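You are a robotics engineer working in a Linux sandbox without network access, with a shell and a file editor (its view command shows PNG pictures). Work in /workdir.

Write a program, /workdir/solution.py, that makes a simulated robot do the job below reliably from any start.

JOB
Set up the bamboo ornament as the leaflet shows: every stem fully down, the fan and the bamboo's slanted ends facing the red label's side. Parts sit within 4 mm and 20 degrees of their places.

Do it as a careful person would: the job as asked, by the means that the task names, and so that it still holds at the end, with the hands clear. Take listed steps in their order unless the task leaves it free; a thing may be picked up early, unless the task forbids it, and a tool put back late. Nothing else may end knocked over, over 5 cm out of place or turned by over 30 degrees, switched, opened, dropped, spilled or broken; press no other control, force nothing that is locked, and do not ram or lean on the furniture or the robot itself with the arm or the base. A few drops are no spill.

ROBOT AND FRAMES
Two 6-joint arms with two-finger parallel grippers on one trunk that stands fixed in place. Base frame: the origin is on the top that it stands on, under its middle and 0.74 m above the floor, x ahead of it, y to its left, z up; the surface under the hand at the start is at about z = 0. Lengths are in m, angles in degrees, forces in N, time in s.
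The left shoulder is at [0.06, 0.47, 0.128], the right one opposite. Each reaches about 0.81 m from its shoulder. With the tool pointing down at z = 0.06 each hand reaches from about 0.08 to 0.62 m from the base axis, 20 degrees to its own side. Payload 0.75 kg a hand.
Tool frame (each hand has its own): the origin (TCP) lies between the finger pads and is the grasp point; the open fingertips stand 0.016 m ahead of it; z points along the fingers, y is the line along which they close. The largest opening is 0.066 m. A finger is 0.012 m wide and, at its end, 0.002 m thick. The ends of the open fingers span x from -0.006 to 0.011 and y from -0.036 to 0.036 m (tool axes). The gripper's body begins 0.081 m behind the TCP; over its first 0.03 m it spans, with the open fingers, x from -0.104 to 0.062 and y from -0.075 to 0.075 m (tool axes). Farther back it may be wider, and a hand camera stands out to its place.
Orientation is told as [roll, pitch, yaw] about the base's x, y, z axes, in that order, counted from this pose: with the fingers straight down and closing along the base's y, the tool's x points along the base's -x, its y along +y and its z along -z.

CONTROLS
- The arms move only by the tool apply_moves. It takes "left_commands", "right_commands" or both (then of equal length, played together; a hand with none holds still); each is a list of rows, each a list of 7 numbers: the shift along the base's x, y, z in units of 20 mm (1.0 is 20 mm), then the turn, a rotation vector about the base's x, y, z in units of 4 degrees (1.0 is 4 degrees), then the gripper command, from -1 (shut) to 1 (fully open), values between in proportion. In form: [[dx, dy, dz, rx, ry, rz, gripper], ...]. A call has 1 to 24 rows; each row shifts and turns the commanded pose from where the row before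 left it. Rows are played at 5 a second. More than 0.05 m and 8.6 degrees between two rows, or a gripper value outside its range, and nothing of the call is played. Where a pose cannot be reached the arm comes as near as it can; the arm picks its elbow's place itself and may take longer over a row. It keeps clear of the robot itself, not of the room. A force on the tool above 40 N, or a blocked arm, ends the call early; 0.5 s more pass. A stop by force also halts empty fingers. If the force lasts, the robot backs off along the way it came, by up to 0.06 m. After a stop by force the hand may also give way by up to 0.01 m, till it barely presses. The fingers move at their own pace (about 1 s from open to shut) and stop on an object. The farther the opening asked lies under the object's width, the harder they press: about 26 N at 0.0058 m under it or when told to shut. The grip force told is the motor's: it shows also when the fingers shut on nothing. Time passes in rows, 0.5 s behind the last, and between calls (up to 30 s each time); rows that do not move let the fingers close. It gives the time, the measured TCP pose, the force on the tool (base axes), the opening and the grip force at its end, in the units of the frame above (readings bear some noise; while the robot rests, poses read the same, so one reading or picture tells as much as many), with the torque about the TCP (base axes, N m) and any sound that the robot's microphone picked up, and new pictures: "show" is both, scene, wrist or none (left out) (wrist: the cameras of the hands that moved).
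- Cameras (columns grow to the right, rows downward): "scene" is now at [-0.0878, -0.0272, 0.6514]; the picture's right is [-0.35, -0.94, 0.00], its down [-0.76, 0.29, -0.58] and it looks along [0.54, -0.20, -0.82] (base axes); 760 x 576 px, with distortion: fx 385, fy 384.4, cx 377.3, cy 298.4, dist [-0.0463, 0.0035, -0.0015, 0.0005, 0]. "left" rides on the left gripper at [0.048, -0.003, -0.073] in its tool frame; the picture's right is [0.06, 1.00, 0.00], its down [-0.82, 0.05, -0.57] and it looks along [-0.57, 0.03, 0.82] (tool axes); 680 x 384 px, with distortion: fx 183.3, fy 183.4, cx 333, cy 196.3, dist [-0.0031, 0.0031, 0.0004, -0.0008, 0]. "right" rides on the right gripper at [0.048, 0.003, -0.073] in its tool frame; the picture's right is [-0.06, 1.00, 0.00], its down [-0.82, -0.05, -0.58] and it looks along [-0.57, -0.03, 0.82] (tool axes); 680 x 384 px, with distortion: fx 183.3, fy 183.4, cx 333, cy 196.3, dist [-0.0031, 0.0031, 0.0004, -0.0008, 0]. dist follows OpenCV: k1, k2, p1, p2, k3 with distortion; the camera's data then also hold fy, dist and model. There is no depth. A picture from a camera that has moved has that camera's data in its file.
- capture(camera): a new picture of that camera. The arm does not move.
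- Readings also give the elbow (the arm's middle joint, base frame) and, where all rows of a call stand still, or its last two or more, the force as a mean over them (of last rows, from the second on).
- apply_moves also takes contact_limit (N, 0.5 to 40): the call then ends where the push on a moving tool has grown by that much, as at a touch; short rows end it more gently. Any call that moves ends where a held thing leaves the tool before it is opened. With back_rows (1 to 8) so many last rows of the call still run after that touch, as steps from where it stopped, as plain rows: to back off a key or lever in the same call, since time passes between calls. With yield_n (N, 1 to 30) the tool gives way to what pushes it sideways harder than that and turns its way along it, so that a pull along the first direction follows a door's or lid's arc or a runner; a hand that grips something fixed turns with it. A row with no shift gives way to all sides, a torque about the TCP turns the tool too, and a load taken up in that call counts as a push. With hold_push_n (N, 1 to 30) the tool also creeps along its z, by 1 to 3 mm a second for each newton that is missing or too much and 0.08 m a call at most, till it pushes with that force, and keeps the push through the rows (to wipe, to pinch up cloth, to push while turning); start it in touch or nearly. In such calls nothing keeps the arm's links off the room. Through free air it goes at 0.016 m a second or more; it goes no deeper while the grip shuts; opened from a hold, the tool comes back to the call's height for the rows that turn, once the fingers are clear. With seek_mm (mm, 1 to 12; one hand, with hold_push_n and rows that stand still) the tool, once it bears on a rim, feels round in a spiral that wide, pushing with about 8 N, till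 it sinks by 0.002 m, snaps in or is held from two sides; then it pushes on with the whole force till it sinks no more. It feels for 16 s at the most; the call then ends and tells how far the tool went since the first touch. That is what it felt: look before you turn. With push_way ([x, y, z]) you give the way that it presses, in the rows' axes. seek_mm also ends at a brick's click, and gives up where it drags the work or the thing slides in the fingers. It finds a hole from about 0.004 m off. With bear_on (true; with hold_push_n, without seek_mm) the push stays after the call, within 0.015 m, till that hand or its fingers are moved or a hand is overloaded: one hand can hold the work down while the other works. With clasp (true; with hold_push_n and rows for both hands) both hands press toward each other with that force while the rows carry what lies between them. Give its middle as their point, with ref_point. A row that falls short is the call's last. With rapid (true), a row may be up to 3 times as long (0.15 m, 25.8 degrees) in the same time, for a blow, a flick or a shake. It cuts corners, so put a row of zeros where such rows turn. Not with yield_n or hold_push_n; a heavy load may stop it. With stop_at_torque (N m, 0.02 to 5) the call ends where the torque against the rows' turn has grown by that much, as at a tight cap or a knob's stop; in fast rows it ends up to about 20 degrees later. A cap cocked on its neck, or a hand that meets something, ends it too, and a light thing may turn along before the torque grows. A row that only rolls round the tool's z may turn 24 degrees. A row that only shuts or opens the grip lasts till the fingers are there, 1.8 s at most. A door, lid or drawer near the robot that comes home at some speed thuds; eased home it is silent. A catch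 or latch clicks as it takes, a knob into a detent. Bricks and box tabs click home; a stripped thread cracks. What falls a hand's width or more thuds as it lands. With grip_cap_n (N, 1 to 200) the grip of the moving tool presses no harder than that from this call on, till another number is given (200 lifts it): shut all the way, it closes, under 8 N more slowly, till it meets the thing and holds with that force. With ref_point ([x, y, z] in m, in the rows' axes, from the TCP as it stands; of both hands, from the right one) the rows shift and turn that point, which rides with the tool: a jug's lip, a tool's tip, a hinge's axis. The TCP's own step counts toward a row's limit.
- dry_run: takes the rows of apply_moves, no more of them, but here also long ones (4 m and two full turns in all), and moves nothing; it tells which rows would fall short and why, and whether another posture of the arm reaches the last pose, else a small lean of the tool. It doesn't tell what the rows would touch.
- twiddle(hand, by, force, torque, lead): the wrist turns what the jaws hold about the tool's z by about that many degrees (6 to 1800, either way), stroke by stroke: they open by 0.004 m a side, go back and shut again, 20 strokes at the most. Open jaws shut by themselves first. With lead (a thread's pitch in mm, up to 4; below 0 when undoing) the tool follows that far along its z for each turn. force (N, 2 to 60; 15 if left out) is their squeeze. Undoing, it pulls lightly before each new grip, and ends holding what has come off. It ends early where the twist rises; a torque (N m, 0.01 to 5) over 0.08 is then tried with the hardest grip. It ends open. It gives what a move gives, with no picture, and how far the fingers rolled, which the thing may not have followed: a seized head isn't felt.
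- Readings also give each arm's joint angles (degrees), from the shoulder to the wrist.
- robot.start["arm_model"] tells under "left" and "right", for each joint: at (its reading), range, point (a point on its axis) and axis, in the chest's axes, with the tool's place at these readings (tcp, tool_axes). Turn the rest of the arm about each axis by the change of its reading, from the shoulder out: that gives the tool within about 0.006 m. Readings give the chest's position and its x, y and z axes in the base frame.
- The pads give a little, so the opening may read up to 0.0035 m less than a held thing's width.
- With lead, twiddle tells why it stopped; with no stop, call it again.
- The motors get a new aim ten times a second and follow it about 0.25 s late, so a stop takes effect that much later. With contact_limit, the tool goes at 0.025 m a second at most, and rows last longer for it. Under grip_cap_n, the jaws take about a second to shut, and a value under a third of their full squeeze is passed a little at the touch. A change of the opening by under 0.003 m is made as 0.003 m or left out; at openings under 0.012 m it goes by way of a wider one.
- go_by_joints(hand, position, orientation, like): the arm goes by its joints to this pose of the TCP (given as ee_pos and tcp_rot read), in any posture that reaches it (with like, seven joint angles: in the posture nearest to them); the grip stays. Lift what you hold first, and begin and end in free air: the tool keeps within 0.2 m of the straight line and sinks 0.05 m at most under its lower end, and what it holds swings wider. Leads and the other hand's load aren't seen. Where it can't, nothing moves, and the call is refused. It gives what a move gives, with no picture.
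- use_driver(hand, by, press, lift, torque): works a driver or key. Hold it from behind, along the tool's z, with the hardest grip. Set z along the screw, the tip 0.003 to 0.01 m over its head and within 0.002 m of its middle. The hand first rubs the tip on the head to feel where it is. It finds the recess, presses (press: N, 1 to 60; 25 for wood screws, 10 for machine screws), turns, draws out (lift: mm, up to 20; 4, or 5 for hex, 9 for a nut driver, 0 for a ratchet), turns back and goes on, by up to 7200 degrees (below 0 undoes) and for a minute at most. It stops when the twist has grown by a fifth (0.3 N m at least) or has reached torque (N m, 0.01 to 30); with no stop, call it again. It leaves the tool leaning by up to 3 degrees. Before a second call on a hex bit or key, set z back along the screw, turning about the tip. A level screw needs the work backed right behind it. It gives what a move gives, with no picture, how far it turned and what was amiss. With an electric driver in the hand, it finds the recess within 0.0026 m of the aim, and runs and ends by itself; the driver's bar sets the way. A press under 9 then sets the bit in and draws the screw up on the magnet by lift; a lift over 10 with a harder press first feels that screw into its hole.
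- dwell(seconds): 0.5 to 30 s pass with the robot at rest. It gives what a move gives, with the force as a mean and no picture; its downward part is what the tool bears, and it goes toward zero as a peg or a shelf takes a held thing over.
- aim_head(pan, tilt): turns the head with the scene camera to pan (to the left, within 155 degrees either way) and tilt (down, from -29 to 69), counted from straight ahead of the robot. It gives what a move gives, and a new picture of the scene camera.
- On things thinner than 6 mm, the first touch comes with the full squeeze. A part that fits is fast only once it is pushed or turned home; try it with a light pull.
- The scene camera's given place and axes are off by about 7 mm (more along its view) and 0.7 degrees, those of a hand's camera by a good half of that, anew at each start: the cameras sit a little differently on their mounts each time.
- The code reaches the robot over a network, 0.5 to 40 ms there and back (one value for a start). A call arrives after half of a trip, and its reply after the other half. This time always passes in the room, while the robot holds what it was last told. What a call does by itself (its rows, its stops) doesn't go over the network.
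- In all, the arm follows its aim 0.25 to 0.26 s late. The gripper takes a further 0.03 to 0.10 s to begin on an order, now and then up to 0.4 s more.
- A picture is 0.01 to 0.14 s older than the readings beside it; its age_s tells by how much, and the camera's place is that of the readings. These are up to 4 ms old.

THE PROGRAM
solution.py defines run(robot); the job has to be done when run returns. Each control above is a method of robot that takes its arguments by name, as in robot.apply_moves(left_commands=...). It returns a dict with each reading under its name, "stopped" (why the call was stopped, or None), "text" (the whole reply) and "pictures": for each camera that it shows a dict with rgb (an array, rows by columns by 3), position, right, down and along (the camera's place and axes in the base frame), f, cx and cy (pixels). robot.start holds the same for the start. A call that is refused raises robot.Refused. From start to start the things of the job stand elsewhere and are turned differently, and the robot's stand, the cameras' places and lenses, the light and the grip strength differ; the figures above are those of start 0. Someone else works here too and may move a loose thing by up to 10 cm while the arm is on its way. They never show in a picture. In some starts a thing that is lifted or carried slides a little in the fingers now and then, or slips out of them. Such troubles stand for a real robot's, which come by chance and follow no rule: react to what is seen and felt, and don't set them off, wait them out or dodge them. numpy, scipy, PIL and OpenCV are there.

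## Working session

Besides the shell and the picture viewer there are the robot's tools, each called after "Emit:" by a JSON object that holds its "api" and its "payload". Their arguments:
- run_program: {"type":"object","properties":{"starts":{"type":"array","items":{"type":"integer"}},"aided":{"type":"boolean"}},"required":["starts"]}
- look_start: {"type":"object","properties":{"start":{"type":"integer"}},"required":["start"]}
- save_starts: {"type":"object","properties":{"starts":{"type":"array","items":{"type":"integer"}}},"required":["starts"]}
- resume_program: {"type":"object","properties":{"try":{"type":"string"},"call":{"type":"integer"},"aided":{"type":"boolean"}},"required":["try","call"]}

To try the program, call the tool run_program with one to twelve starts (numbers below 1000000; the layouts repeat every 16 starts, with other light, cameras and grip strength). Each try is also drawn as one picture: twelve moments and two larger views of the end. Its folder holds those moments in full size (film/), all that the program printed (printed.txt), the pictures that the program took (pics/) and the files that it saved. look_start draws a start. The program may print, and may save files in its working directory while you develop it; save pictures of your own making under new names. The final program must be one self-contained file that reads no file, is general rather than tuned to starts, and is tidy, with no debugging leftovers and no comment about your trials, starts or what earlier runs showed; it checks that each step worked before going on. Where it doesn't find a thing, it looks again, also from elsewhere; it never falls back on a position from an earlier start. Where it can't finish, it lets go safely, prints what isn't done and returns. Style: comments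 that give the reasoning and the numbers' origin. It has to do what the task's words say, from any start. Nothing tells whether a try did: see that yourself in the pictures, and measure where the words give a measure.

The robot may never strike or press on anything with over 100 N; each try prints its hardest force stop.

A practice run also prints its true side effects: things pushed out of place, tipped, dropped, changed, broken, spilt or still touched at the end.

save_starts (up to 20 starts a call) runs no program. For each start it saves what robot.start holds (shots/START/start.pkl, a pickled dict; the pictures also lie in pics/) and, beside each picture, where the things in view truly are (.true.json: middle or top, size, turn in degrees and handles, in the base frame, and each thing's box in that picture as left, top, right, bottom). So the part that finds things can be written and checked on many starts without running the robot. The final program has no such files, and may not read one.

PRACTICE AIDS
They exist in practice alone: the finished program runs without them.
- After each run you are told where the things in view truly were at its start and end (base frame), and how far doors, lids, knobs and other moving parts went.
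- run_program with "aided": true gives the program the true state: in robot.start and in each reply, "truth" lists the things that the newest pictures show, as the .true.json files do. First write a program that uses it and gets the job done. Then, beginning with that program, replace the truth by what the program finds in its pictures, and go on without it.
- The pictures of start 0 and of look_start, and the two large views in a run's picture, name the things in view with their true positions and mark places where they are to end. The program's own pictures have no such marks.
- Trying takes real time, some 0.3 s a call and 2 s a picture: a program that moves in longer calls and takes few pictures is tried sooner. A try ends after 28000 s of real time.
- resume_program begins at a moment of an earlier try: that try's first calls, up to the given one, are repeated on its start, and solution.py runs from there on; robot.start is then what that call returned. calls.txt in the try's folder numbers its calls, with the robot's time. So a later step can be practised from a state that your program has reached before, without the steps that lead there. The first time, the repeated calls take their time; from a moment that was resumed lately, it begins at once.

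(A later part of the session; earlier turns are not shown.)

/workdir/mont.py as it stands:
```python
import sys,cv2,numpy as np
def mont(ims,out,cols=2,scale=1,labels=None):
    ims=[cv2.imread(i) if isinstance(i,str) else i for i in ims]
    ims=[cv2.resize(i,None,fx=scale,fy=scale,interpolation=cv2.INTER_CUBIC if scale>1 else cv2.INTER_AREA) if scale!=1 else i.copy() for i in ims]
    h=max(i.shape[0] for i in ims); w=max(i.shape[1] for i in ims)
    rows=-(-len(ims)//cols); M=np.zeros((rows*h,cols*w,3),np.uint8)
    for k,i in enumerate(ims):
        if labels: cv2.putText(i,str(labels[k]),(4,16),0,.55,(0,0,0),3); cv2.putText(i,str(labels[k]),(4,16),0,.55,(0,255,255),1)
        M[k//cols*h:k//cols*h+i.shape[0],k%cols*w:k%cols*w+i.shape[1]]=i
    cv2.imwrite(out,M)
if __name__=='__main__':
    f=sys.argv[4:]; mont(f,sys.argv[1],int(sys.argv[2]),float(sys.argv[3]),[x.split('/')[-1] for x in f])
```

```bash
cd /workdir; cat lib.py dev/util.py dev/e4.py dev/e5.py t15.py t16.py dv.py fake.py t7.py
```

```text
import pickle,sys,time,types,glob
exec(''.join(open(f).read() for f in sorted(glob.glob('/workdir/src/*.py'))+['/workdir/dev/util.py']))
from mont import mont
def load(r):
    D=pickle.load(open(f'/workdir/runs/{r}/views.pkl','rb')); rob=types.SimpleNamespace(start=D['start']); scene=Scene()
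    arms={s:Arm(rob,s,scene) for s in('right','left')}; arms['right'].other,arms['left'].other=arms['left'],arms['right']
    for s in arms: arms[s].errors=D['errors'][s]
    V=[]
    for d in D['views']:
        v=View.__new__(View); v.arm=arms[d['side']]; v.lens=v.arm.lens; v.__dict__.update({k:d[k] for k in d if k!='side'}); v.place(); v.bits=(colour_bits(v.rgb)|OPEN)*v.lens.open_area(v.arm.camera,v.opening); V.append(v)
    scene.base=D['base']; return scene,arms,V
def rect(v,frame,x,y,res=.25):
    xs=np.arange(x[0],x[1],res); ys=np.arange(y[1],y[0],-res); P=np.stack([*np.meshgrid(xs,ys),np.zeros((len(ys),len(xs)))],-1)*MM
    uv=v.pixels(carry(frame,P.reshape(-1,3))).reshape(len(ys),len(xs),2).astype(np.float32)
    return cv2.remap(v.rgb[...,::-1].copy(),uv[...,0],uv[...,1],cv2.INTER_CUBIC)
def ticks(im,x,y,res=.25,step=10):
    im=im.copy()
    for t in range(int(np.ceil(x[0]/step))*step,int(x[1]),step):
        c=int((t-x[0])/res); cv2.line(im,(c,im.shape[0]-8),(c,im.shape[0]),(255,255,0),1); cv2.putText(im,str(t),(c-8,im.shape[0]-10),0,.3,(255,255,0),1)
    for t in range(int(np.ceil(y[0]/step))*step,int(y[1]),step):
        r=int((y[1]-t)/res); cv2.line(im,(0,r),(8,r),(255,255,0),1); cv2.putText(im,str(t),(10,r+3),0,.3,(255,255,0),1)
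    return im

def recal(sc,arms,V):
    S=[(v,*h) for v in V if v.tag=='survey' for h in [find_holes(v)] if h]; sc.base,m=calibrate([arms['right'],arms['left']],S)
    for v in V: v.place()
    b=[t for v in V for t in v.truth or [] if t['name']=='ornament base']
    if b: sc.off=sc.base[:3,3]-np.array(b[0]['centre'])*[1,1,0]

RUNS=sorted(r[5:] for r in glob.glob('/workdir/runs/00[89]_*'.replace('/workdir/','')))
import os
def loadc(r):
    """load, with a cached recalibration"""
    sc,arms,V=load(r); f=f'/workdir/runs/{r}/cal.pkl'
    if not os.path.exists(f):
        S=[(v,*h) for v in V if v.tag.startswith(('survey','close')) for h in [find_holes(v)] if h]; A=[arms['right'],arms['left']]
        base,m=calibrate(A,S); base,m=calibrate(A,[s for s,x in zip(S,m) if x<1.1])
        pickle.dump((base,{s:a.errors for s,a in arms.items()}),open(f,'wb'))
    sc.base,e=pickle.load(open(f,'rb'))
    for s in arms: arms[s].errors=e[s]
    for v in V: v.place()
    b=[t for v in V for t in v.truth or [] if t['name']=='ornament base'][0]
    c=np.array(b['centre'])*[1,1,0]; sc.T=shift(sc.base[:3,3]-c)
    return sc,arms,V
def things(V):
    th={}
    for v in V:
        for t in v.truth or []:
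            n=t['name']
            if n=='pine sprig':
                k=[k for k in th if k.startswith('pine') and norm(np.subtract(th[k]['centre'],t['centre']))<.02]
                n=k[0] if k else f'pine{len(th)}'
            th.setdefault(n,t)
    return th
def true_scene(sc,V):
    th=things([v for v in V if v.tag=='survey']); allth=things(V)
    sc.parts=[Part(KINDS[t['name']],sc.T@truth_frame(t)) for t in th.values() if t['name'] in KINDS]; sc.stands=[]
    for n,t in allth.items():
        F=sc.T@shift(np.array(t['centre'])*[1,1,0])@turn(Z,t.get('yaw',0)*DEG)
        if 'stand' in n:
            a,b=np.array(t['size'][:2])*500; sc.stands.append(Solid(F,(-a,a),(-b,b),(0,28)))
        if 'leaflet' in n: sc.leaflet=F@along(Y,-.0965)
    sc.unseen=False
def draw(v,look,frame,im=None,col=(0,255,255),k=1,solids=None):
    if im is None: im=cv2.resize(v.rgb[...,::-1],None,fx=k,fy=k,interpolation=cv2.INTER_CUBIC)
    P,n,c,r=outline(look,frame,v); W=carry(frame,P)
    if solids is not None and len(W): W=W[unhidden(v.eye,W,solids)]
    for x,y in (v.pixels(W)+.5)*k-.5: cv2.circle(im,(int(round(x)),int(round(y))),1 if k>2 else 0,col,-1)
    return im
def crop(v,look,frames,size=300,solids=None,gamma=.7):
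    P=v.pixels(carry(frames[0],np.vstack([p.points for p in look.pieces]))); P=np.clip(P,0,v.lens.size); c=(P.min(0)+P.max(0))/2; h=max((P.max(0)-P.min(0)).max()/2*1.2,20); k=size/2/h
    M=np.array([[k,0,size/2-k*c[0]],[0,k,size/2-k*c[1]]]); im=cv2.warpAffine(v.rgb[...,::-1],M,(size,size),flags=cv2.INTER_CUBIC); im=(255*(im/255.)**gamma).astype(np.uint8)
    for F,col in zip(frames,[(255,255,0),(0,0,255),(255,0,255)]):
        W=carry(F,outline(look,F,v)[0])
        if solids is not None and len(W): W=W[unhidden(v.eye,W,solids)]
        for x,y in v.pixels(W)@M[:,:2].T+M[:,2]: cv2.circle(im,(int(round(x*8)),int(round(y*8))),6,col,-1,cv2.LINE_AA,3)
    return im
def err(p,F):
    """centre error (mm), axis error, yaw error"""
    c=np.array([[0,0,p.kind.length*MM/2]]); d=(carry(F,c)-carry(p.frame,c))[0]/MM
    return d,np.arccos(np.clip(F[:3,2]@p.frame[:3,2],-1,1))/DEG,(wrapped((heading(F)-heading(p.frame))*(2 if p.kind is FAN else 1))/(2 if p.kind is FAN else 1)/DEG if p.kind.faced else 0)
def paint(v):
    im=(cv2.cvtColor(v.rgb,cv2.COLOR_RGB2GRAY)[...,None]*np.ones(3)*.3).astype(np.uint8)
    for b,c in [(PALE,(200,200,200)),(WOOD,(120,190,210)),(BROWN,(20,70,140)),(NEEDLES,(200,160,0)),(GREEN,(0,220,0)),(GOLD,(0,255,255)),(RED,(0,0,255)),(PINK,(200,130,255)),(PURPLE,(255,0,150))]: im[v.bits&b>0]=c
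    im[v.bits==0]=0
    return im

# ======== development helpers
import pickle, time, os
np.set_printoptions(precision=1,suppress=True,linewidth=200)
LOGF=None
def log(*a):
    global LOGF
    if LOGF is None: LOGF=open('log.txt','w')
    print(*a,file=LOGF,flush=True)
KINDS={'short bamboo':SHORT,'middle bamboo':MIDDLE,'tall bamboo':TALL,'pine sprig':PINE,'berry sprig':BERRY,'plum blossom sprig':PLUM,'gold fan':FAN,'purple kale rosette':KALE}
def truth_frame(t,off=np.zeros(3)):
    k=KINDS[t['name']]; R=turn(Z,t.get('yaw',0)*DEG)@turn(X,t.get('tilt',0)*DEG*(t.get('tilt',0)>30))
    return shift(np.array(t['centre'])+off)@R@along(Z,-k.length*MM/2)
def dv(T0,T1): return difference(T0,T1)/([MM]*3+[DEG]*3)
VIEWS=[]
def park(arm):
    s=np.sign(arm.shoulder[1]); q=posture(shift([.27,s*.47,.36])@tool_facing(0,0),arm.shoulder)[0]
    if np.abs(q-arm.q).max()>6*DEG: arm.travel(q)
def snap(arm,reply,tag):
    v=View(arm,reply); VIEWS.append(dict(tag=tag,side=arm.side,reading=v.reading,opening=v.opening,rgb=v.rgb,truth=reply.get('truth'),t=reply['time'])); return v
def survey(arms,scene):
    cells=grid(np.arange(.05,.62,.04),np.arange(-.6,.2,.04),[.02]); count=np.zeros(len(cells)); S=[]; V=[]; rng=scene.rng
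    for arm,n in zip(arms,(10,7)):
        park(arm.other); been=[]
        for k in range(n):
            tg=cells[rng.integers(len(cells),size=3000)]
            if scene.base is not None: tg[::2]=scene.base[:3,3]+BASE_TOP*MM*Z
            q,cams=outlooks(arm,tg,(.2,.45),rng)
            eye=cams[:,None,:3,3]; d=norm(eye-cells)
            seen=in_picture(arm,cams,cells)*np.minimum(1,(.33/d)**2)*((eye-cells)[...,2]/d>.5)
            gain=(seen/(1+count)**2).sum(1)
            if scene.base is not None:
                m=carry(scene.base,HOLE_MOUTHS); w=cams[:,:3,3]-m.mean(0)
                gain*=.1+(in_picture(arm,cams,m).mean(1)>.85)*(unit(w)[:,2]>.6)*np.minimum(1,(.27/norm(w))**2)
            if been: gain*=np.minimum(cdist(q,np.array(been)).min(1),1.6)
            gain/=1+.3*norm((q-arm.q)*arm.LEVERS)
            b=gain.argmax(); v=snap(arm,arm.travel(q[b],True),'survey'); been.append(q[b]); count+=seen[b]; V.append(v)
            h=find_holes(v); log(arm.side,k,len(q),q[b]/DEG,h and len(h[0]),(arm.q-q[b])/DEG)
            if h:
                S.append((v,*h)); scene.base,m=calibrate(arms,S)
    for v in V: v.place()
    S=[(v,*h) for v in V for h in [find_holes(v)] if h]; scene.base,m=calibrate(arms,S); log('cal',m.round(2).tolist(),scene.base[:2,3]/MM,heading(scene.base)/DEG)
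    for a in arms: log(a.side,a.errors[:6]/DEG,a.errors[6:12]/MM,a.errors[12:]/DEG)
    return V
def truths():
    th={}
    for v in VIEWS:
        for t in v['truth'] or []:
            n=t['name']
            if n=='pine sprig':
                k=[k for k in th if k.startswith('pine') and norm(np.subtract(th[k]['centre'],t['centre']))<.02]
                n=k[0] if k else f'pine{len(th)}'
            th[n]=t
    return th
def scene_from_truth(scene):
    th=truths(); off=scene.base[:3,3]-np.array(th['ornament base']['centre'])*[1,1,0]; scene.off=off
    scene.parts=[Part(KINDS[t['name']],truth_frame(t,off)) for t in th.values() if t['name'] in KINDS]
    for n,t in th.items():
        if 'stand' in n:
            a,b=np.array(t['size'][:2])*500; scene.stands.append(Solid(shift(np.array(t['centre'])*[1,1,0]+off)@turn(Z,t['yaw']*DEG),(-a,a),(-b,b),(0,28)))
        if 'leaflet' in n: scene.leaflet=shift(np.array(t['centre'])*[1,1,0]+off)@turn(Z,t['yaw']*DEG)@along(Y,-.0965)
    if 'bamboo stand' not in th:
        p={p.kind:p for p in scene.parts}; x=unit(p[MIDDLE].point(0)-p[TALL].point(0))
        scene.stands.append(Solid(shift(p[SHORT].point(0)*[1,1,0])@turn(Z,np.arctan2(x[1],x[0])),(-83,83),(-100,28),(0,28)))
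    scene.unseen=False; log('truth',list(th),off/MM)
def closeup(arm,part,n,dist=(.1,.18),tag='close',heights=None):
    scene=arm.scene; dirs=[]
    pts=part.point(np.linspace(25 if heights is None else heights[0],part.kind.length if heights is None else heights[1],5))
    for k in range(n):
        q,cams=outlooks(arm,np.tile(pts.mean(0),(4000,1)),dist,scene.rng)
        if not len(q): return
        w=unit(cams[:,:3,3]-pts.mean(0))
        vis=(in_picture(arm,cams,pts)&unhidden(cams[:,:3,3],pts,scene.solids(part),arm.other.balls() if not part.holder else arm_balls(arm.other.q,arm.other.shoulder,gripper_balls(arm.other.width)))).mean(1)
        gain=vis**2*(.3+norm(np.cross(w,part.frame[:3,2])))
        for d in dirs: gain*=np.minimum(norm(w-d),.8)
        b=gain.argmax(); dirs.append(w[b])
        try: snap(arm,arm.travel(q[b],True),f'{tag} {part.kind.name}')
        except Trouble as e: log('closeup',e)
def tr(reply,part,scene):
    c=[t for t in reply.get('truth') or [] if KINDS.get(t['name']) is part.kind]
    if not c: return None
    f=part.frame if not part.holder else part.holder.tool@part.grip
    t=min(c,key=lambda t:norm(t['centre']+scene.off-f[:3,3]))
    return (t['centre']+scene.off-carry(f,np.array([[0,0,part.kind.length*MM/2]]))[0])/MM,t['yaw'],t['tilt'],t['foot_top_z']
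def plan(arms,part,hole,maxtilt=91,mintilt=0):
    g=grasps_of(part.kind); best=None
    for arm in arms:
        pl=rate(g,lambda T,w:placing_ease(arm,hole,T,w,g.opening,part),((g.tilt<maxtilt)&(g.tilt>=mintilt)&(g.height>40))[:,None])
        pk=rate(g,lambda T,w:picking_ease(arm,part,T,w,g.opening),np.isfinite(pl).any(1)[:,None])
        c=pk+np.minimum(pl if part.kind.faced else np.inf,pl.min(1)[:,None]+3*part.kind.faced)+(g.tilt/60+(g.depth<0)*.5+(g.height<part.kind.neck)*(part.kind.stem!=part.kind.head))[:,None]
        w,a=np.unravel_index(c.argmin(),c.shape); a2=a if part.kind.faced and pl[w,a]<pl[w].min()+3 else pl[w].argmin()
        log(' plan',arm.side,part.kind.name,np.isfinite(pl).sum(),np.isfinite(pk).sum(),'cost',c[w,a].round(2),pk[w,a].round(2),pl[w,a2].round(2),'h',g.height[w],'tilt',g.tilt[w],'deep',g.depth[w],a*10,a2*10)
        if np.isfinite(c[w,a]) and (best is None or c[w,a]<best[0]): best=c[w,a],arm,w,a,a2
    return best
def setup(robot):
    scene=Scene(); arms=[Arm(robot,s,scene) for s in('right','left')]; arms[0].other,arms[1].other=arms[1],arms[0]
    return scene,arms
def do(robot,scene,arms,part,hole,offset=(0,0,0)):
    b=plan(arms,part,hole)
    if not b: return
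    _,arm,w,a,a2=b; g=grasps_of(part.kind); park(arm.other); T=part.frame@g.tools[w,a]
    arm.opening=g.opening
    r=arm.travel(posture(backed_off(T),arm.shoulder)[0],True); snap(arm,r,'pre '+part.kind.name); log(' pre',dv(arm.tool,backed_off(T)),tr(r,part,scene))
    arm.glide(backed_off(T,.35)); log('  ',dv(arm.tool,backed_off(T,.35))); arm.glide(T); log('  ',dv(arm.tool,T)); arm.settle(T,1.5*MM); log('  ',dv(arm.tool,T))
    r=arm.set_opening(0.); r=arm.play(arm.still(2),True); snap(arm,r,'grip '+part.kind.name); log(' grip',arm.width,r[arm.side+'_grasp_force'],arm.force,dv(arm.tool,T),tr(r,part,scene))
    out=way_out(part); part.grip=inverse(arm.tool)@part.frame; part.grip[1,3]=0; part.holder=arm; arm.load=part
    r=arm.glide(shift(out)@arm.tool,picture=True); snap(arm,r,'lift '+part.kind.name); log(' lift',r['stopped'],arm.width,arm.force,tr(r,part,scene))
    seat=shift(offset)@scene.seat(hole)@turn(Z,AZIMUTHS[a2]-AZIMUTHS[a]); at=lambda up:seat@along(Z,up)@inverse(part.grip)
    r=arm.travel(posture(at(HOVER+.005),arm.shoulder)[0],True); snap(arm,r,'hover '+part.kind.name); log(' hover',dv(arm.tool,at(HOVER+.005)),tr(r,part,scene))
    part.frame=arm.tool@part.grip; closeup(arm.other,part,1,(.13,.3),'watch',(0,45)); park(arm.other)
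    foot=part.grip[:3,3]
    for up in (12,8,5,3):
        r=arm.glide(at(.04+up*MM)); log('  foot',up,(carry(arm.tool,foot[None])[0]-seat[:3,3])/MM-[0,0,40],arm.force)
    r=arm.play(arm.still(1),True); snap(arm,r,'over '+part.kind.name); log(' over',tr(r,part,scene))
    r=arm.play(arm.still(4),True,hold_push_n=4,seek_mm=6,push_way=[0,0,-1]); snap(arm,r,'seek '+part.kind.name)
    log(' seek',r['time'],r['stopped'],(carry(arm.tool,foot[None])[0]-seat[:3,3])/MM-[0,0,40],arm.force,tr(r,part,scene)); log('    ',[l for l in r['text'].split('\n') if not l.startswith(('left','right','chest','head','time'))][:3],[k for k in r if not k.startswith(('left','right'))])
    arm.opening=g.opening; r=arm.play(arm.still(1)); part.holder=arm.load=None; part.frame=scene.seat(hole); part.hole=hole
    r=arm.glide(backed_off(arm.tool),picture=True); snap(arm,r,'after '+part.kind.name)
    log(' after',r['time'],tr(r,part,scene),r.get('heard'),[(t['centre'],t['yaw']) for t in r['truth'] if t['name']=='ornament base'])
def run(robot):
    scene,arms=setup(robot)
    try:
        survey(arms,scene); scene_from_truth(scene); park(arms[1])
        for hole,kind in enumerate(ORDER):
            part=[p for p in scene.parts if p.kind is kind and p.hole is None][0]; log('=====',kind.name,time.process_time())
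            try: do(robot,scene,arms,part,hole)
            except Trouble as e:
                log('TROUBLE',e)
                if part.holder: break
    finally:
        pickle.dump(dict(views=VIEWS,errors={a.side:a.errors for a in arms},start=robot.start,base=scene.base),open('views.pkl','wb'))
VIEWS=[]
def park(arm):
    s=np.sign(arm.shoulder[1]); q=posture(shift([.27,s*.47,.36])@tool_facing(0,0),arm.shoulder)[0]
    if np.abs(q-arm.q).max()>6*DEG: arm.travel(q)
def snap(arm,reply,tag):
    v=View(arm,reply); VIEWS.append(dict(tag=tag,side=arm.side,reading=v.reading,opening=v.opening,rgb=v.rgb,truth=reply.get('truth'),t=reply['time'])); return v
def survey(arms,scene):
    cells=grid(np.arange(.05,.62,.04),np.arange(-.6,.2,.04),[.02]); count=np.zeros(len(cells)); S=[]; V=[]; rng=scene.rng
    for arm,n in zip(arms,(10,7)):
        park(arm.other); been=[]
        for k in range(n):
            tg=cells[rng.integers(len(cells),size=3000)]
            if scene.base is not None: tg[::2]=scene.base[:3,3]+BASE_TOP*MM*Z
            q,cams=outlooks(arm,tg,(.2,.45),rng)
            eye=cams[:,None,:3,3]; d=norm(eye-cells)
            seen=in_picture(arm,cams,cells)*np.minimum(1,(.33/d)**2)*((eye-cells)[...,2]/d>.5)
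            gain=(seen/(1+count)**2).sum(1)
            if scene.base is not None:
                m=carry(scene.base,HOLE_MOUTHS); w=cams[:,:3,3]-m.mean(0)
                gain*=.1+(in_picture(arm,cams,m).mean(1)>.85)*(unit(w)[:,2]>.6)*np.minimum(1,(.27/norm(w))**2)
            if been: gain*=np.minimum(cdist(q,np.array(been)).min(1),1.6)
            gain/=1+.3*norm((q-arm.q)*arm.LEVERS)
            b=gain.argmax(); v=snap(arm,arm.travel(q[b],True),'survey'); been.append(q[b]); count+=seen[b]; V.append(v)
            h=find_holes(v); log(arm.side,k,len(q),q[b]/DEG,h and len(h[0]),(arm.q-q[b])/DEG)
            if h:
                S.append((v,*h)); scene.base,m=calibrate(arms,S)
    for v in V: v.place()
    S=[(v,*h) for v in V for h in [find_holes(v)] if h]; scene.base,m=calibrate(arms,S); log('cal',m.round(2).tolist(),scene.base[:2,3]/MM,heading(scene.base)/DEG)
    for a in arms: log(a.side,a.errors[:6]/DEG,a.errors[6:12]/MM,a.errors[12:]/DEG)
    return V
def truths():
    th={}
    for v in VIEWS:
        for t in v['truth'] or []:
            n=t['name']
            if n=='pine sprig':
                k=[k for k in th if k.startswith('pine') and norm(np.subtract(th[k]['centre'],t['centre']))<.02]
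                n=k[0] if k else f'pine{len(th)}'
            th[n]=t
    return th
def scene_from_truth(scene):
    th=truths(); off=scene.base[:3,3]-np.array(th['ornament base']['centre'])*[1,1,0]; scene.off=off
    scene.parts=[Part(KINDS[t['name']],truth_frame(t,off)) for t in th.values() if t['name'] in KINDS]
    for n,t in th.items():
        if 'stand' in n:
            a,b=np.array(t['size'][:2])*500; scene.stands.append(Solid(shift(np.array(t['centre'])*[1,1,0]+off)@turn(Z,t['yaw']*DEG),(-a,a),(-b,b),(0,28)))
        if 'leaflet' in n: scene.leaflet=shift(np.array(t['centre'])*[1,1,0]+off)@turn(Z,t['yaw']*DEG)@along(Y,-.0965)
    if 'bamboo stand' not in th:
        p={p.kind:p for p in scene.parts}; x=unit(p[MIDDLE].point(0)-p[TALL].point(0))
        scene.stands.append(Solid(shift(p[SHORT].point(0)*[1,1,0])@turn(Z,np.arctan2(x[1],x[0])),(-83,83),(-100,28),(0,28)))
    scene.unseen=False; log('truth',list(th),off/MM)
def closeup(arm,part,n,dist=(.1,.18),tag='close',heights=None):
    scene=arm.scene; dirs=[]
    pts=part.point(np.linspace(25 if heights is None else heights[0],part.kind.length if heights is None else heights[1],5))
    for k in range(n):
        q,cams=outlooks(arm,np.tile(pts.mean(0),(4000,1)),dist,scene.rng)
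        if not len(q): return
        w=unit(cams[:,:3,3]-pts.mean(0))
        vis=(in_picture(arm,cams,pts)&unhidden(cams[:,:3,3],pts,scene.solids(part),arm.other.balls() if not part.holder else arm_balls(arm.other.q,arm.other.shoulder,gripper_balls(arm.other.width)))).mean(1)
        gain=vis**2*(.3+norm(np.cross(w,part.frame[:3,2])))*np.clip((w[:,2]-.3)/.25,0.01,1)
        for d in dirs: gain*=np.minimum(norm(w-d),.8)
        b=gain.argmax(); dirs.append(w[b])
        try: snap(arm,arm.travel(q[b],True),f'{tag} {part.kind.name}')
        except Trouble as e: log('closeup',e)

def setup(robot):
    scene=Scene(); arms=[Arm(robot,s,scene) for s in('right','left')]; arms[0].other,arms[1].other=arms[1],arms[0]
    return scene,arms
def run(robot):
    scene,arms=setup(robot)
    try:
        survey(arms,scene); scene_from_truth(scene)
        for arm in arms[::-1]:
            park(arm.other)
            for part in scene.parts:
                if (part.point(0)[1]>-.05)==(arm.side=='left'): closeup(arm,part,2,(.11,.2))
        log('cpu',time.process_time())
    finally:
        pickle.dump(dict(views=VIEWS,errors={a.side:a.errors for a in arms},start=robot.start,base=scene.base),open('views.pkl','wb'))
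from lib import *
rng=np.random.default_rng(0)
for r in (RUNS if len(sys.argv)<2 else [x for x in RUNS if x[-2:] in sys.argv]):
    sc,arms,V=loadc(r); true_scene(sc,V); S=[v for v in V if v.tag=='survey']; t0=time.time()
    F,a=search_level(LEAFLET_LOOK,S,rng.uniform([.38,-.4],[.6,.1],(1500,2)),rng.uniform(-115,-65,1500)*DEG,rng)
    print(r,'leaflet',dv(sc.leaflet,F)[[0,1,5]],'%.2f'%a,'%.1fs'%(time.time()-t0))
    votes=colour_votes(S); others=[sc.base_solid()]+leaflet_solids(F)+FIXED; o=[]
    for k in (TALL,MIDDLE,SHORT,KALE,FAN,BERRY,PLUM,PINE,PINE,PINE,BERRY,KALE,FAN,SHORT,PLUM):
        res=search_part(k,S,votes,others,rng)
        if res[0] is None: o.append(k.name[:4]+' none'); continue
        F,a=res; p=min([p for p in sc.parts if p.kind is k],key=lambda p:norm(p.point(50)-F[:3,3])); d,t,y=err(p,F); others+=k.solids(F)
        o.append('%s %.0f/%.0f/%.0f [%.2f]'%(k.name[:4],norm(d),t,y,a))
    print('  ','; '.join(o[:9])); print('      extra','; '.join(x[:4]+x[-6:] for x in o[9:]),'%.1fs'%(time.time()-t0))
from lib import *
ims=[]
for r,i in [('008_start33',4),('009_start45',8),('008_start39',6),('009_start46',13)]:
    sc,arms,V=loadc(r); true_scene(sc,V); v=V[i]; im=cv2.resize(v.rgb[...,::-1],None,fx=1.4,fy=1.4)
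    for p in sc.parts: draw(v,p.kind.look,p.frame,im,k=1.4)
    ims+=[im[:330],cv2.resize(paint(v),None,fx=1.4,fy=1.4,interpolation=cv2.INTER_NEAREST)[:330]]
    S=[v for v in V if v.tag=='survey']; o=[]
    for p in sc.parts:
        L=p.kind.look; a=agreement(L,p.frame[None],S)[0]; ar=L.around; L.around=ar[:0]; b=agreement(L,p.frame[None],S)[0]; L.around=ar; o.append('%s %.2f %.2f'%(p.kind.name[:4],a,b))
    print(o)
mont(ims,'v/m.png',2,1)
import pickle,sys,cv2
from mont import mont
def load(r): return pickle.load(open(f'runs/{r}/views.pkl','rb'))
if __name__=='__main__':
    D=load(sys.argv[1]); keys=sys.argv[4:]
    V=[(i,v) for i,v in enumerate(D['views']) if any(v['tag'].startswith(k) or k==str(i) for k in keys)]
    mont([v['rgb'][...,::-1] for i,v in V],'v/m.png',int(sys.argv[2]),float(sys.argv[3]),[f"{i} {v['side']} {v['tag']}" for i,v in V])
# kinematic stand-in for the robot, to catch plain bugs before a real try
import pickle,numpy as np,copy
from scipy.spatial.transform import Rotation as Rot
from tl import truth,start
class Fake:
    class Refused(Exception): pass
    def __init__(s,i,S):
        s.S=S; s.start=start(i); s.th=truth(i); s.start['truth']=s.th; s.t=0; s.d=dict(s.start); s.n=0
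        s.T={a:S.pose(Rot.from_euler('xyz',s.d[a+'_tcp_rot'],degrees=True).as_matrix()@np.diag([-1,1,-1]),s.d[a+'_ee_pos']) for a in('left','right')}
    def apply_moves(s,left_commands=None,right_commands=None,**k):
        S=s.S; s.n+=1
        for a,rows in(('left',left_commands),('right',right_commands)):
            if not rows: continue
            assert len(rows)<=24
            for r in rows:
                r=np.array(r); assert np.linalg.norm(r[:3])<2.5 and np.linalg.norm(r[3:6])<2.15,r
                T=s.T[a]; s.T[a]=S.pose(Rot.from_rotvec(r[3:6]*4,degrees=True).as_matrix()@T[:3,:3],T[:3,3]+r[:3]*.02); s.t+=.2
            T=s.T[a]; q=np.degrees(S.posture(T,S.SHOULDERS[a])[0])*([-1,1,1,-1,1,-1] if a=='left' else 1)
            s.d[a+'_ee_pos']=T[:3,3].tolist(); s.d[a+'_tcp_rot']=Rot.from_matrix(T[:3,:3]@np.diag([-1,1,-1])).as_euler('xyz',degrees=True).tolist(); s.d[a+'_joint angles']=np.insert(q,2,0).tolist(); s.d[a+'_gripper_width']=.033*(r[6]+1)
        s.t+=.5; s.d['time']=round(s.t,1); return dict(s.d)
from lib import *
sc,arms,V=load('007_start15'); recal(sc,arms,V); sc.unseen=False
for yaw in (-88,0,90,180):
  sc.base=level_pose(.3,-.17,yaw*DEG); sc.parts=[]
  for h,k in enumerate(ORDER):
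    g=grasps_of(k); p=Part(k,sc.seat(h)); c=rate(g,lambda T,w:placing_ease(arms['right'],h,T,w,g.opening,p)); sc.parts.append(p)
    if k in(FAN,KALE):
        print(yaw,k.name,[(int(g.height[w]),int(g.tilt[w]),int(g.depth[w]),int(c[w].argmin()*10),round(float(c[w].min()),1)) for w in np.argsort(c.min(1))[:6]])
        if k is FAN: print('   usable',[(int(g.height[w]),int(g.tilt[w]),int(g.usable[w].sum())) for w in range(len(g.tilt)) if g.depth[w]==0 and g.usable[w].any() and g.height[w]>30 and yaw==0])
```

View /workdir/start0/pics/000_scene.png

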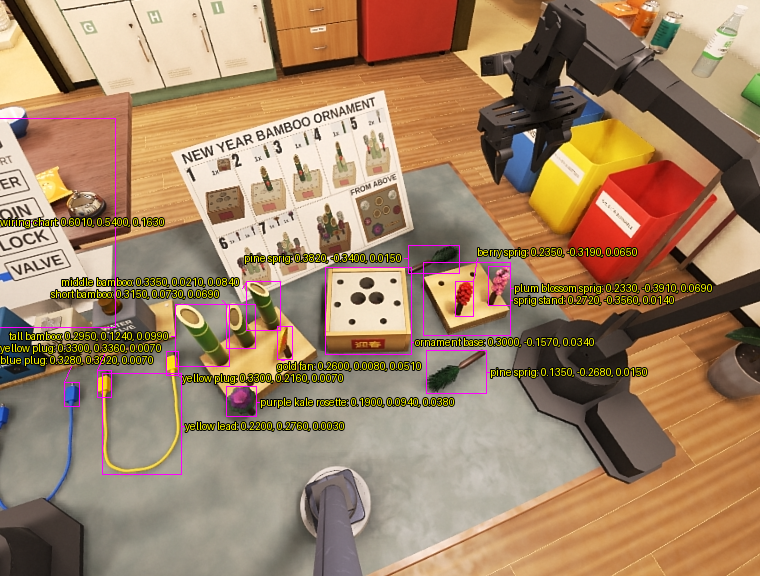

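```bash
cd /workdir; time python t15.py; ls runs shots | head -80
```

```text
008_start32 leaflet [-1.2  0.5  0.5] 0.89 0.3s
   tall 11/11/-12 [0.71]; midd 2/4/-12 [0.70]; shor 88/12/-47 [0.60]; kale 8/6/0 [0.40]; gold 2/2/-2 [0.49]; berr 1/2/0 [0.49]; plum 5/2/0 [0.20]; pine 2/2/0 [0.77]; pine 3/2/0 [0.75]
      extra pine[0.52]; berr[0.45]; kale[0.10]; gold[0.01]; shor[0.55]; plum-0.05] 6.8s
008_start33 leaflet [ 0.  -0.5  0.6] 0.79 0.3s
   tall 4/6/12 [0.64]; midd 3/4/-7 [0.56]; shor 7/7/6 [0.58]; kale 5/1/0 [0.48]; gold 2/3/1 [0.63]; berr 5/4/0 [0.65]; plum 13/6/0 [0.45]; pine 4/8/0 [0.65]; pine 2/1/0 [0.58]
      extra pine[0.25]; berr[0.31]; kale[0.11]; gold[0.20]; shor[0.53]; plum[0.30] 7.3s
008_start34 leaflet [ 1.7  1.  -0.6] 0.82 0.3s
   tall 3/3/11 [0.32]; midd 3/1/-5 [0.37]; shor 29/4/84 [0.38]; kale 4/3/0 [0.40]; gold 327/18/-89 [-0.28]; berr 1/2/0 [0.72]; plum 2/3/0 [0.48]; pine 5/2/0 [0.55]; pine 1/1/0 [0.58]
      extra pine[0.14]; berr[0.20]; kale[0.09]; gold-0.07]; shor[0.28]; plum[0.03] 4.7s
008_start35 leaflet [ 0.3 -2.3  0.9] 0.86 0.2s
   tall 10/9/-5 [0.69]; midd 8/11/6 [0.62]; shor 7/13/54 [0.67]; kale 5/2/0 [0.41]; gold 2/4/6 [0.32]; berr 2/3/0 [0.49]; plum 4/4/0 [0.40]; pine 2/1/0 [0.73]; pine 4/3/0 [0.63]
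      extra pine[0.26]; berr[0.17]; kale-0.06]; gold[0.12]; shor[0.57]; plum[0.02] 4.4s
008_start36 leaflet [ 1.9  3.2 -0.9] 0.81 0.2s
   tall 2/2/8 [0.58]; midd 1/1/-6 [0.60]; shor 12/31/-72 [0.50]; kale 4/1/0 [0.37]; gold 665/39/2 [0.22]; berr 2/1/0 [0.54]; plum 3/3/0 [0.48]; pine 2/3/0 [0.57]; pine 10/7/0 [0.31]
      extra pine[0.19]; berr[0.24]; kale-0.04]; gold[0.25]; shor[0.33]; plum[0.07] 4.4s
008_start37 leaflet [1.1 0.7 1.2] 0.80 0.2s
   tall 7/8/9 [0.71]; midd 138/6/-45 [0.58]; shor 14/14/15 [0.67]; kale 3/1/0 [0.48]; gold 322/84/-74 [-0.15]; berr 2/2/0 [0.58]; plum 4/1/0 [0.31]; pine 2/179/0 [0.72]; pine 2/1/0 [0.72]
      extra pine[0.22]; berr[0.35]; kale[0.05]; gold-0.22]; shor[0.65]; plum[0.05] 4.9s
008_start38 leaflet [-0.   1.4  0.3] 0.82 0.2s
   tall 6/2/4 [0.67]; midd 1/2/-3 [0.60]; shor 74/176/26 [0.61]; kale 4/4/0 [0.50]; gold 2/2/-3 [0.30]; berr 1/4/0 [0.59]; plum 2/1/0 [0.35]; pine 5/4/0 [0.62]; pine 4/6/0 [0.32]
      extra pine-0.06]; berr[0.23]; kale[0.09]; gold-0.05]; shor[0.51]; plum-0.00] 4.3s
008_start39 leaflet [ 3.8  1.  -0.6] 0.90 0.2s
   tall 7/7/3 [0.32]; midd 1/1/-23 [0.33]; shor 7/5/-4 [0.38]; kale 25/86/0 [0.45]; gold 705/71/-64 [0.05]; berr 1/5/0 [0.54]; plum 12/15/0 [0.21]; pine 2/2/0 [0.66]; pine 2/5/0 [0.64]
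      extra pine[0.44]; berr[0.33]; kale[0.16]; gold[0.01]; shorr none; plum-0.06] 4.3s
009_start40 leaflet [ 1.7  2.5 -1.2] 0.87 0.2s
   tall 2/2/3 [0.72]; midd 1/2/-2 [0.68]; shor 3/5/0 [0.69]; kale 9/5/0 [0.43]; gold 6/8/0 [0.64]; berr 3/4/0 [0.57]; plum 5/4/0 [0.41]; pine 5/10/0 [0.68]; pine 4/5/0 [0.72]
      extra pine[0.38]; berr[0.35]; kale[0.09]; gold-0.04]; shor[0.63]; plum[0.16] 4.4s
009_start41 leaflet [ 0.5 -1.3  1. ] 0.82 0.2s
   tall 8/2/15 [0.66]; midd 1/2/-23 [0.62]; shor 7/18/-17 [0.68]; kale 3/1/0 [0.46]; gold 3/1/-1 [0.49]; berr 2/2/0 [0.67]; plum 4/5/0 [0.46]; pine 2/1/0 [0.59]; pine 52/159/0 [0.22]
      extra pine[0.07]; berr[0.29]; kale[0.08]; gold[0.26]; shor[0.56]; plum[0.05] 4.4s
009_start42 leaflet [-1.1 -3.2  0.2] 0.84 0.2s
   tall 4/0/-21 [0.68]; midd 3/4/-27 [0.65]; shor 9/6/36 [0.61]; kale 4/8/0 [0.50]; gold 4/4/0 [0.67]; berr 3/3/0 [0.64]; plum 9/12/0 [0.44]; pine 4/1/0 [0.68]; pine 2/1/0 [0.65]
      extra pine[0.35]; berr[0.26]; kale[0.13]; gold[0.24]; shor[0.57]; plum[0.23] 4.2s
009_start43 leaflet [ 1.2 -0.5 -1.1] 0.84 0.2s
   tall 7/7/-3 [0.72]; midd 2/4/-7 [0.50]; shor 31/18/11 [0.58]; kale 29/30/0 [0.50]; gold 5/8/-2 [0.35]; berr 2/3/0 [0.49]; plum 4/6/0 [0.37]; pine 2/6/0 [0.68]; pine 1/2/0 [0.56]
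      extra pine[0.30]; berr[0.17]; kale[0.27]; gold[0.08]; shor[0.50]; plum-0.15] 4.8s
009_start44 leaflet [2.  2.2 0.1] 0.85 0.2s
   tall 6/2/4 [0.49]; midd 1/1/-0 [0.63]; shor 19/37/-115 [0.42]; kale 2/2/0 [0.41]; gold 834/29/-24 [-0.10]; berr 1/1/0 [0.57]; plum 2/2/0 [0.43]; pine 2/1/0 [0.73]; pine 3/1/0 [0.62]
      extra pine[0.16]; berr[0.34]; kale-0.14]; gold[0.07]; shor[0.30]; plum-0.04] 4.3s
009_start45 leaflet [-2.   1.  -0.7] 0.76 0.3s
   tall 7/9/34 [0.69]; midd 162/163/-73 [0.58]; shor 28/17/-2 [0.69]; kale 4/0/0 [0.65]; gold 698/85/9 [0.21]; berr 1/2/0 [0.66]; plum 2/0/0 [0.15]; pine 2/1/0 [0.68]; pine 3/14/0 [0.38]
      extra pine[0.31]; berr[0.34]; kale[0.14]; gold[0.20]; shor[0.61]; plum-0.02] 4.7s
009_start46 leaflet [ 4.8  0.  -0.4] 0.83 0.3s
   tall 2/1/0 [0.49]; midd 4/8/-8 [0.70]; shor 3/18/125 [0.56]; kale 4/2/0 [0.45]; gold 725/38/75 [0.46]; berr 3/4/0 [0.61]; plum 3/9/0 [0.30]; pine 3/6/0 [0.66]; pine 73/94/0 [0.55]
      extra pine[0.17]; berr[0.48]; kale-0.01]; gold[0.53]; shor[0.39]; plum-0.07] 4.9s
009_start47 leaflet [ 1.2  1.3 -0.6] 0.80 0.2s
   tall 6/4/8 [0.47]; midd 3/1/2 [0.61]; shor 5/8/-12 [0.45]; kale 1/3/0 [0.50]; gold 822/85/76 [-0.08]; berr 1/2/0 [0.61]; plum 15/9/0 [0.38]; pine 3/2/0 [0.77]; pine 0/2/0 [0.76]
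      extra pine[0.31]; berr[0.56]; kale[0.11]; gold-0.05]; shor[0.43]; plum[0.20] 4.6s
runs:
002_start8
004_start0
005_start0
006_start10
006_start3
006_start8
007_start0
007_start15
008_start32
008_start33
008_start34
008_start35
008_start36
008_start37
008_start38
008_start39
009_start40
009_start41
009_start42
009_start43
009_start44
009_start45
009_start46
009_start47

shots:
0
1
10
1003
11
12
13
14
15
16
17
18
19
2
20
21
22
23
24
25
26
27
28
29
3
30
31
4
43
5
59
6
7
75
8
9
real	1m28.702s
user	1m36.718s
sys	0m0.627s
```

```bash
cd /workdir; python dv.py 009_start45 3 0.75 survey
```

```text
(no output)
```

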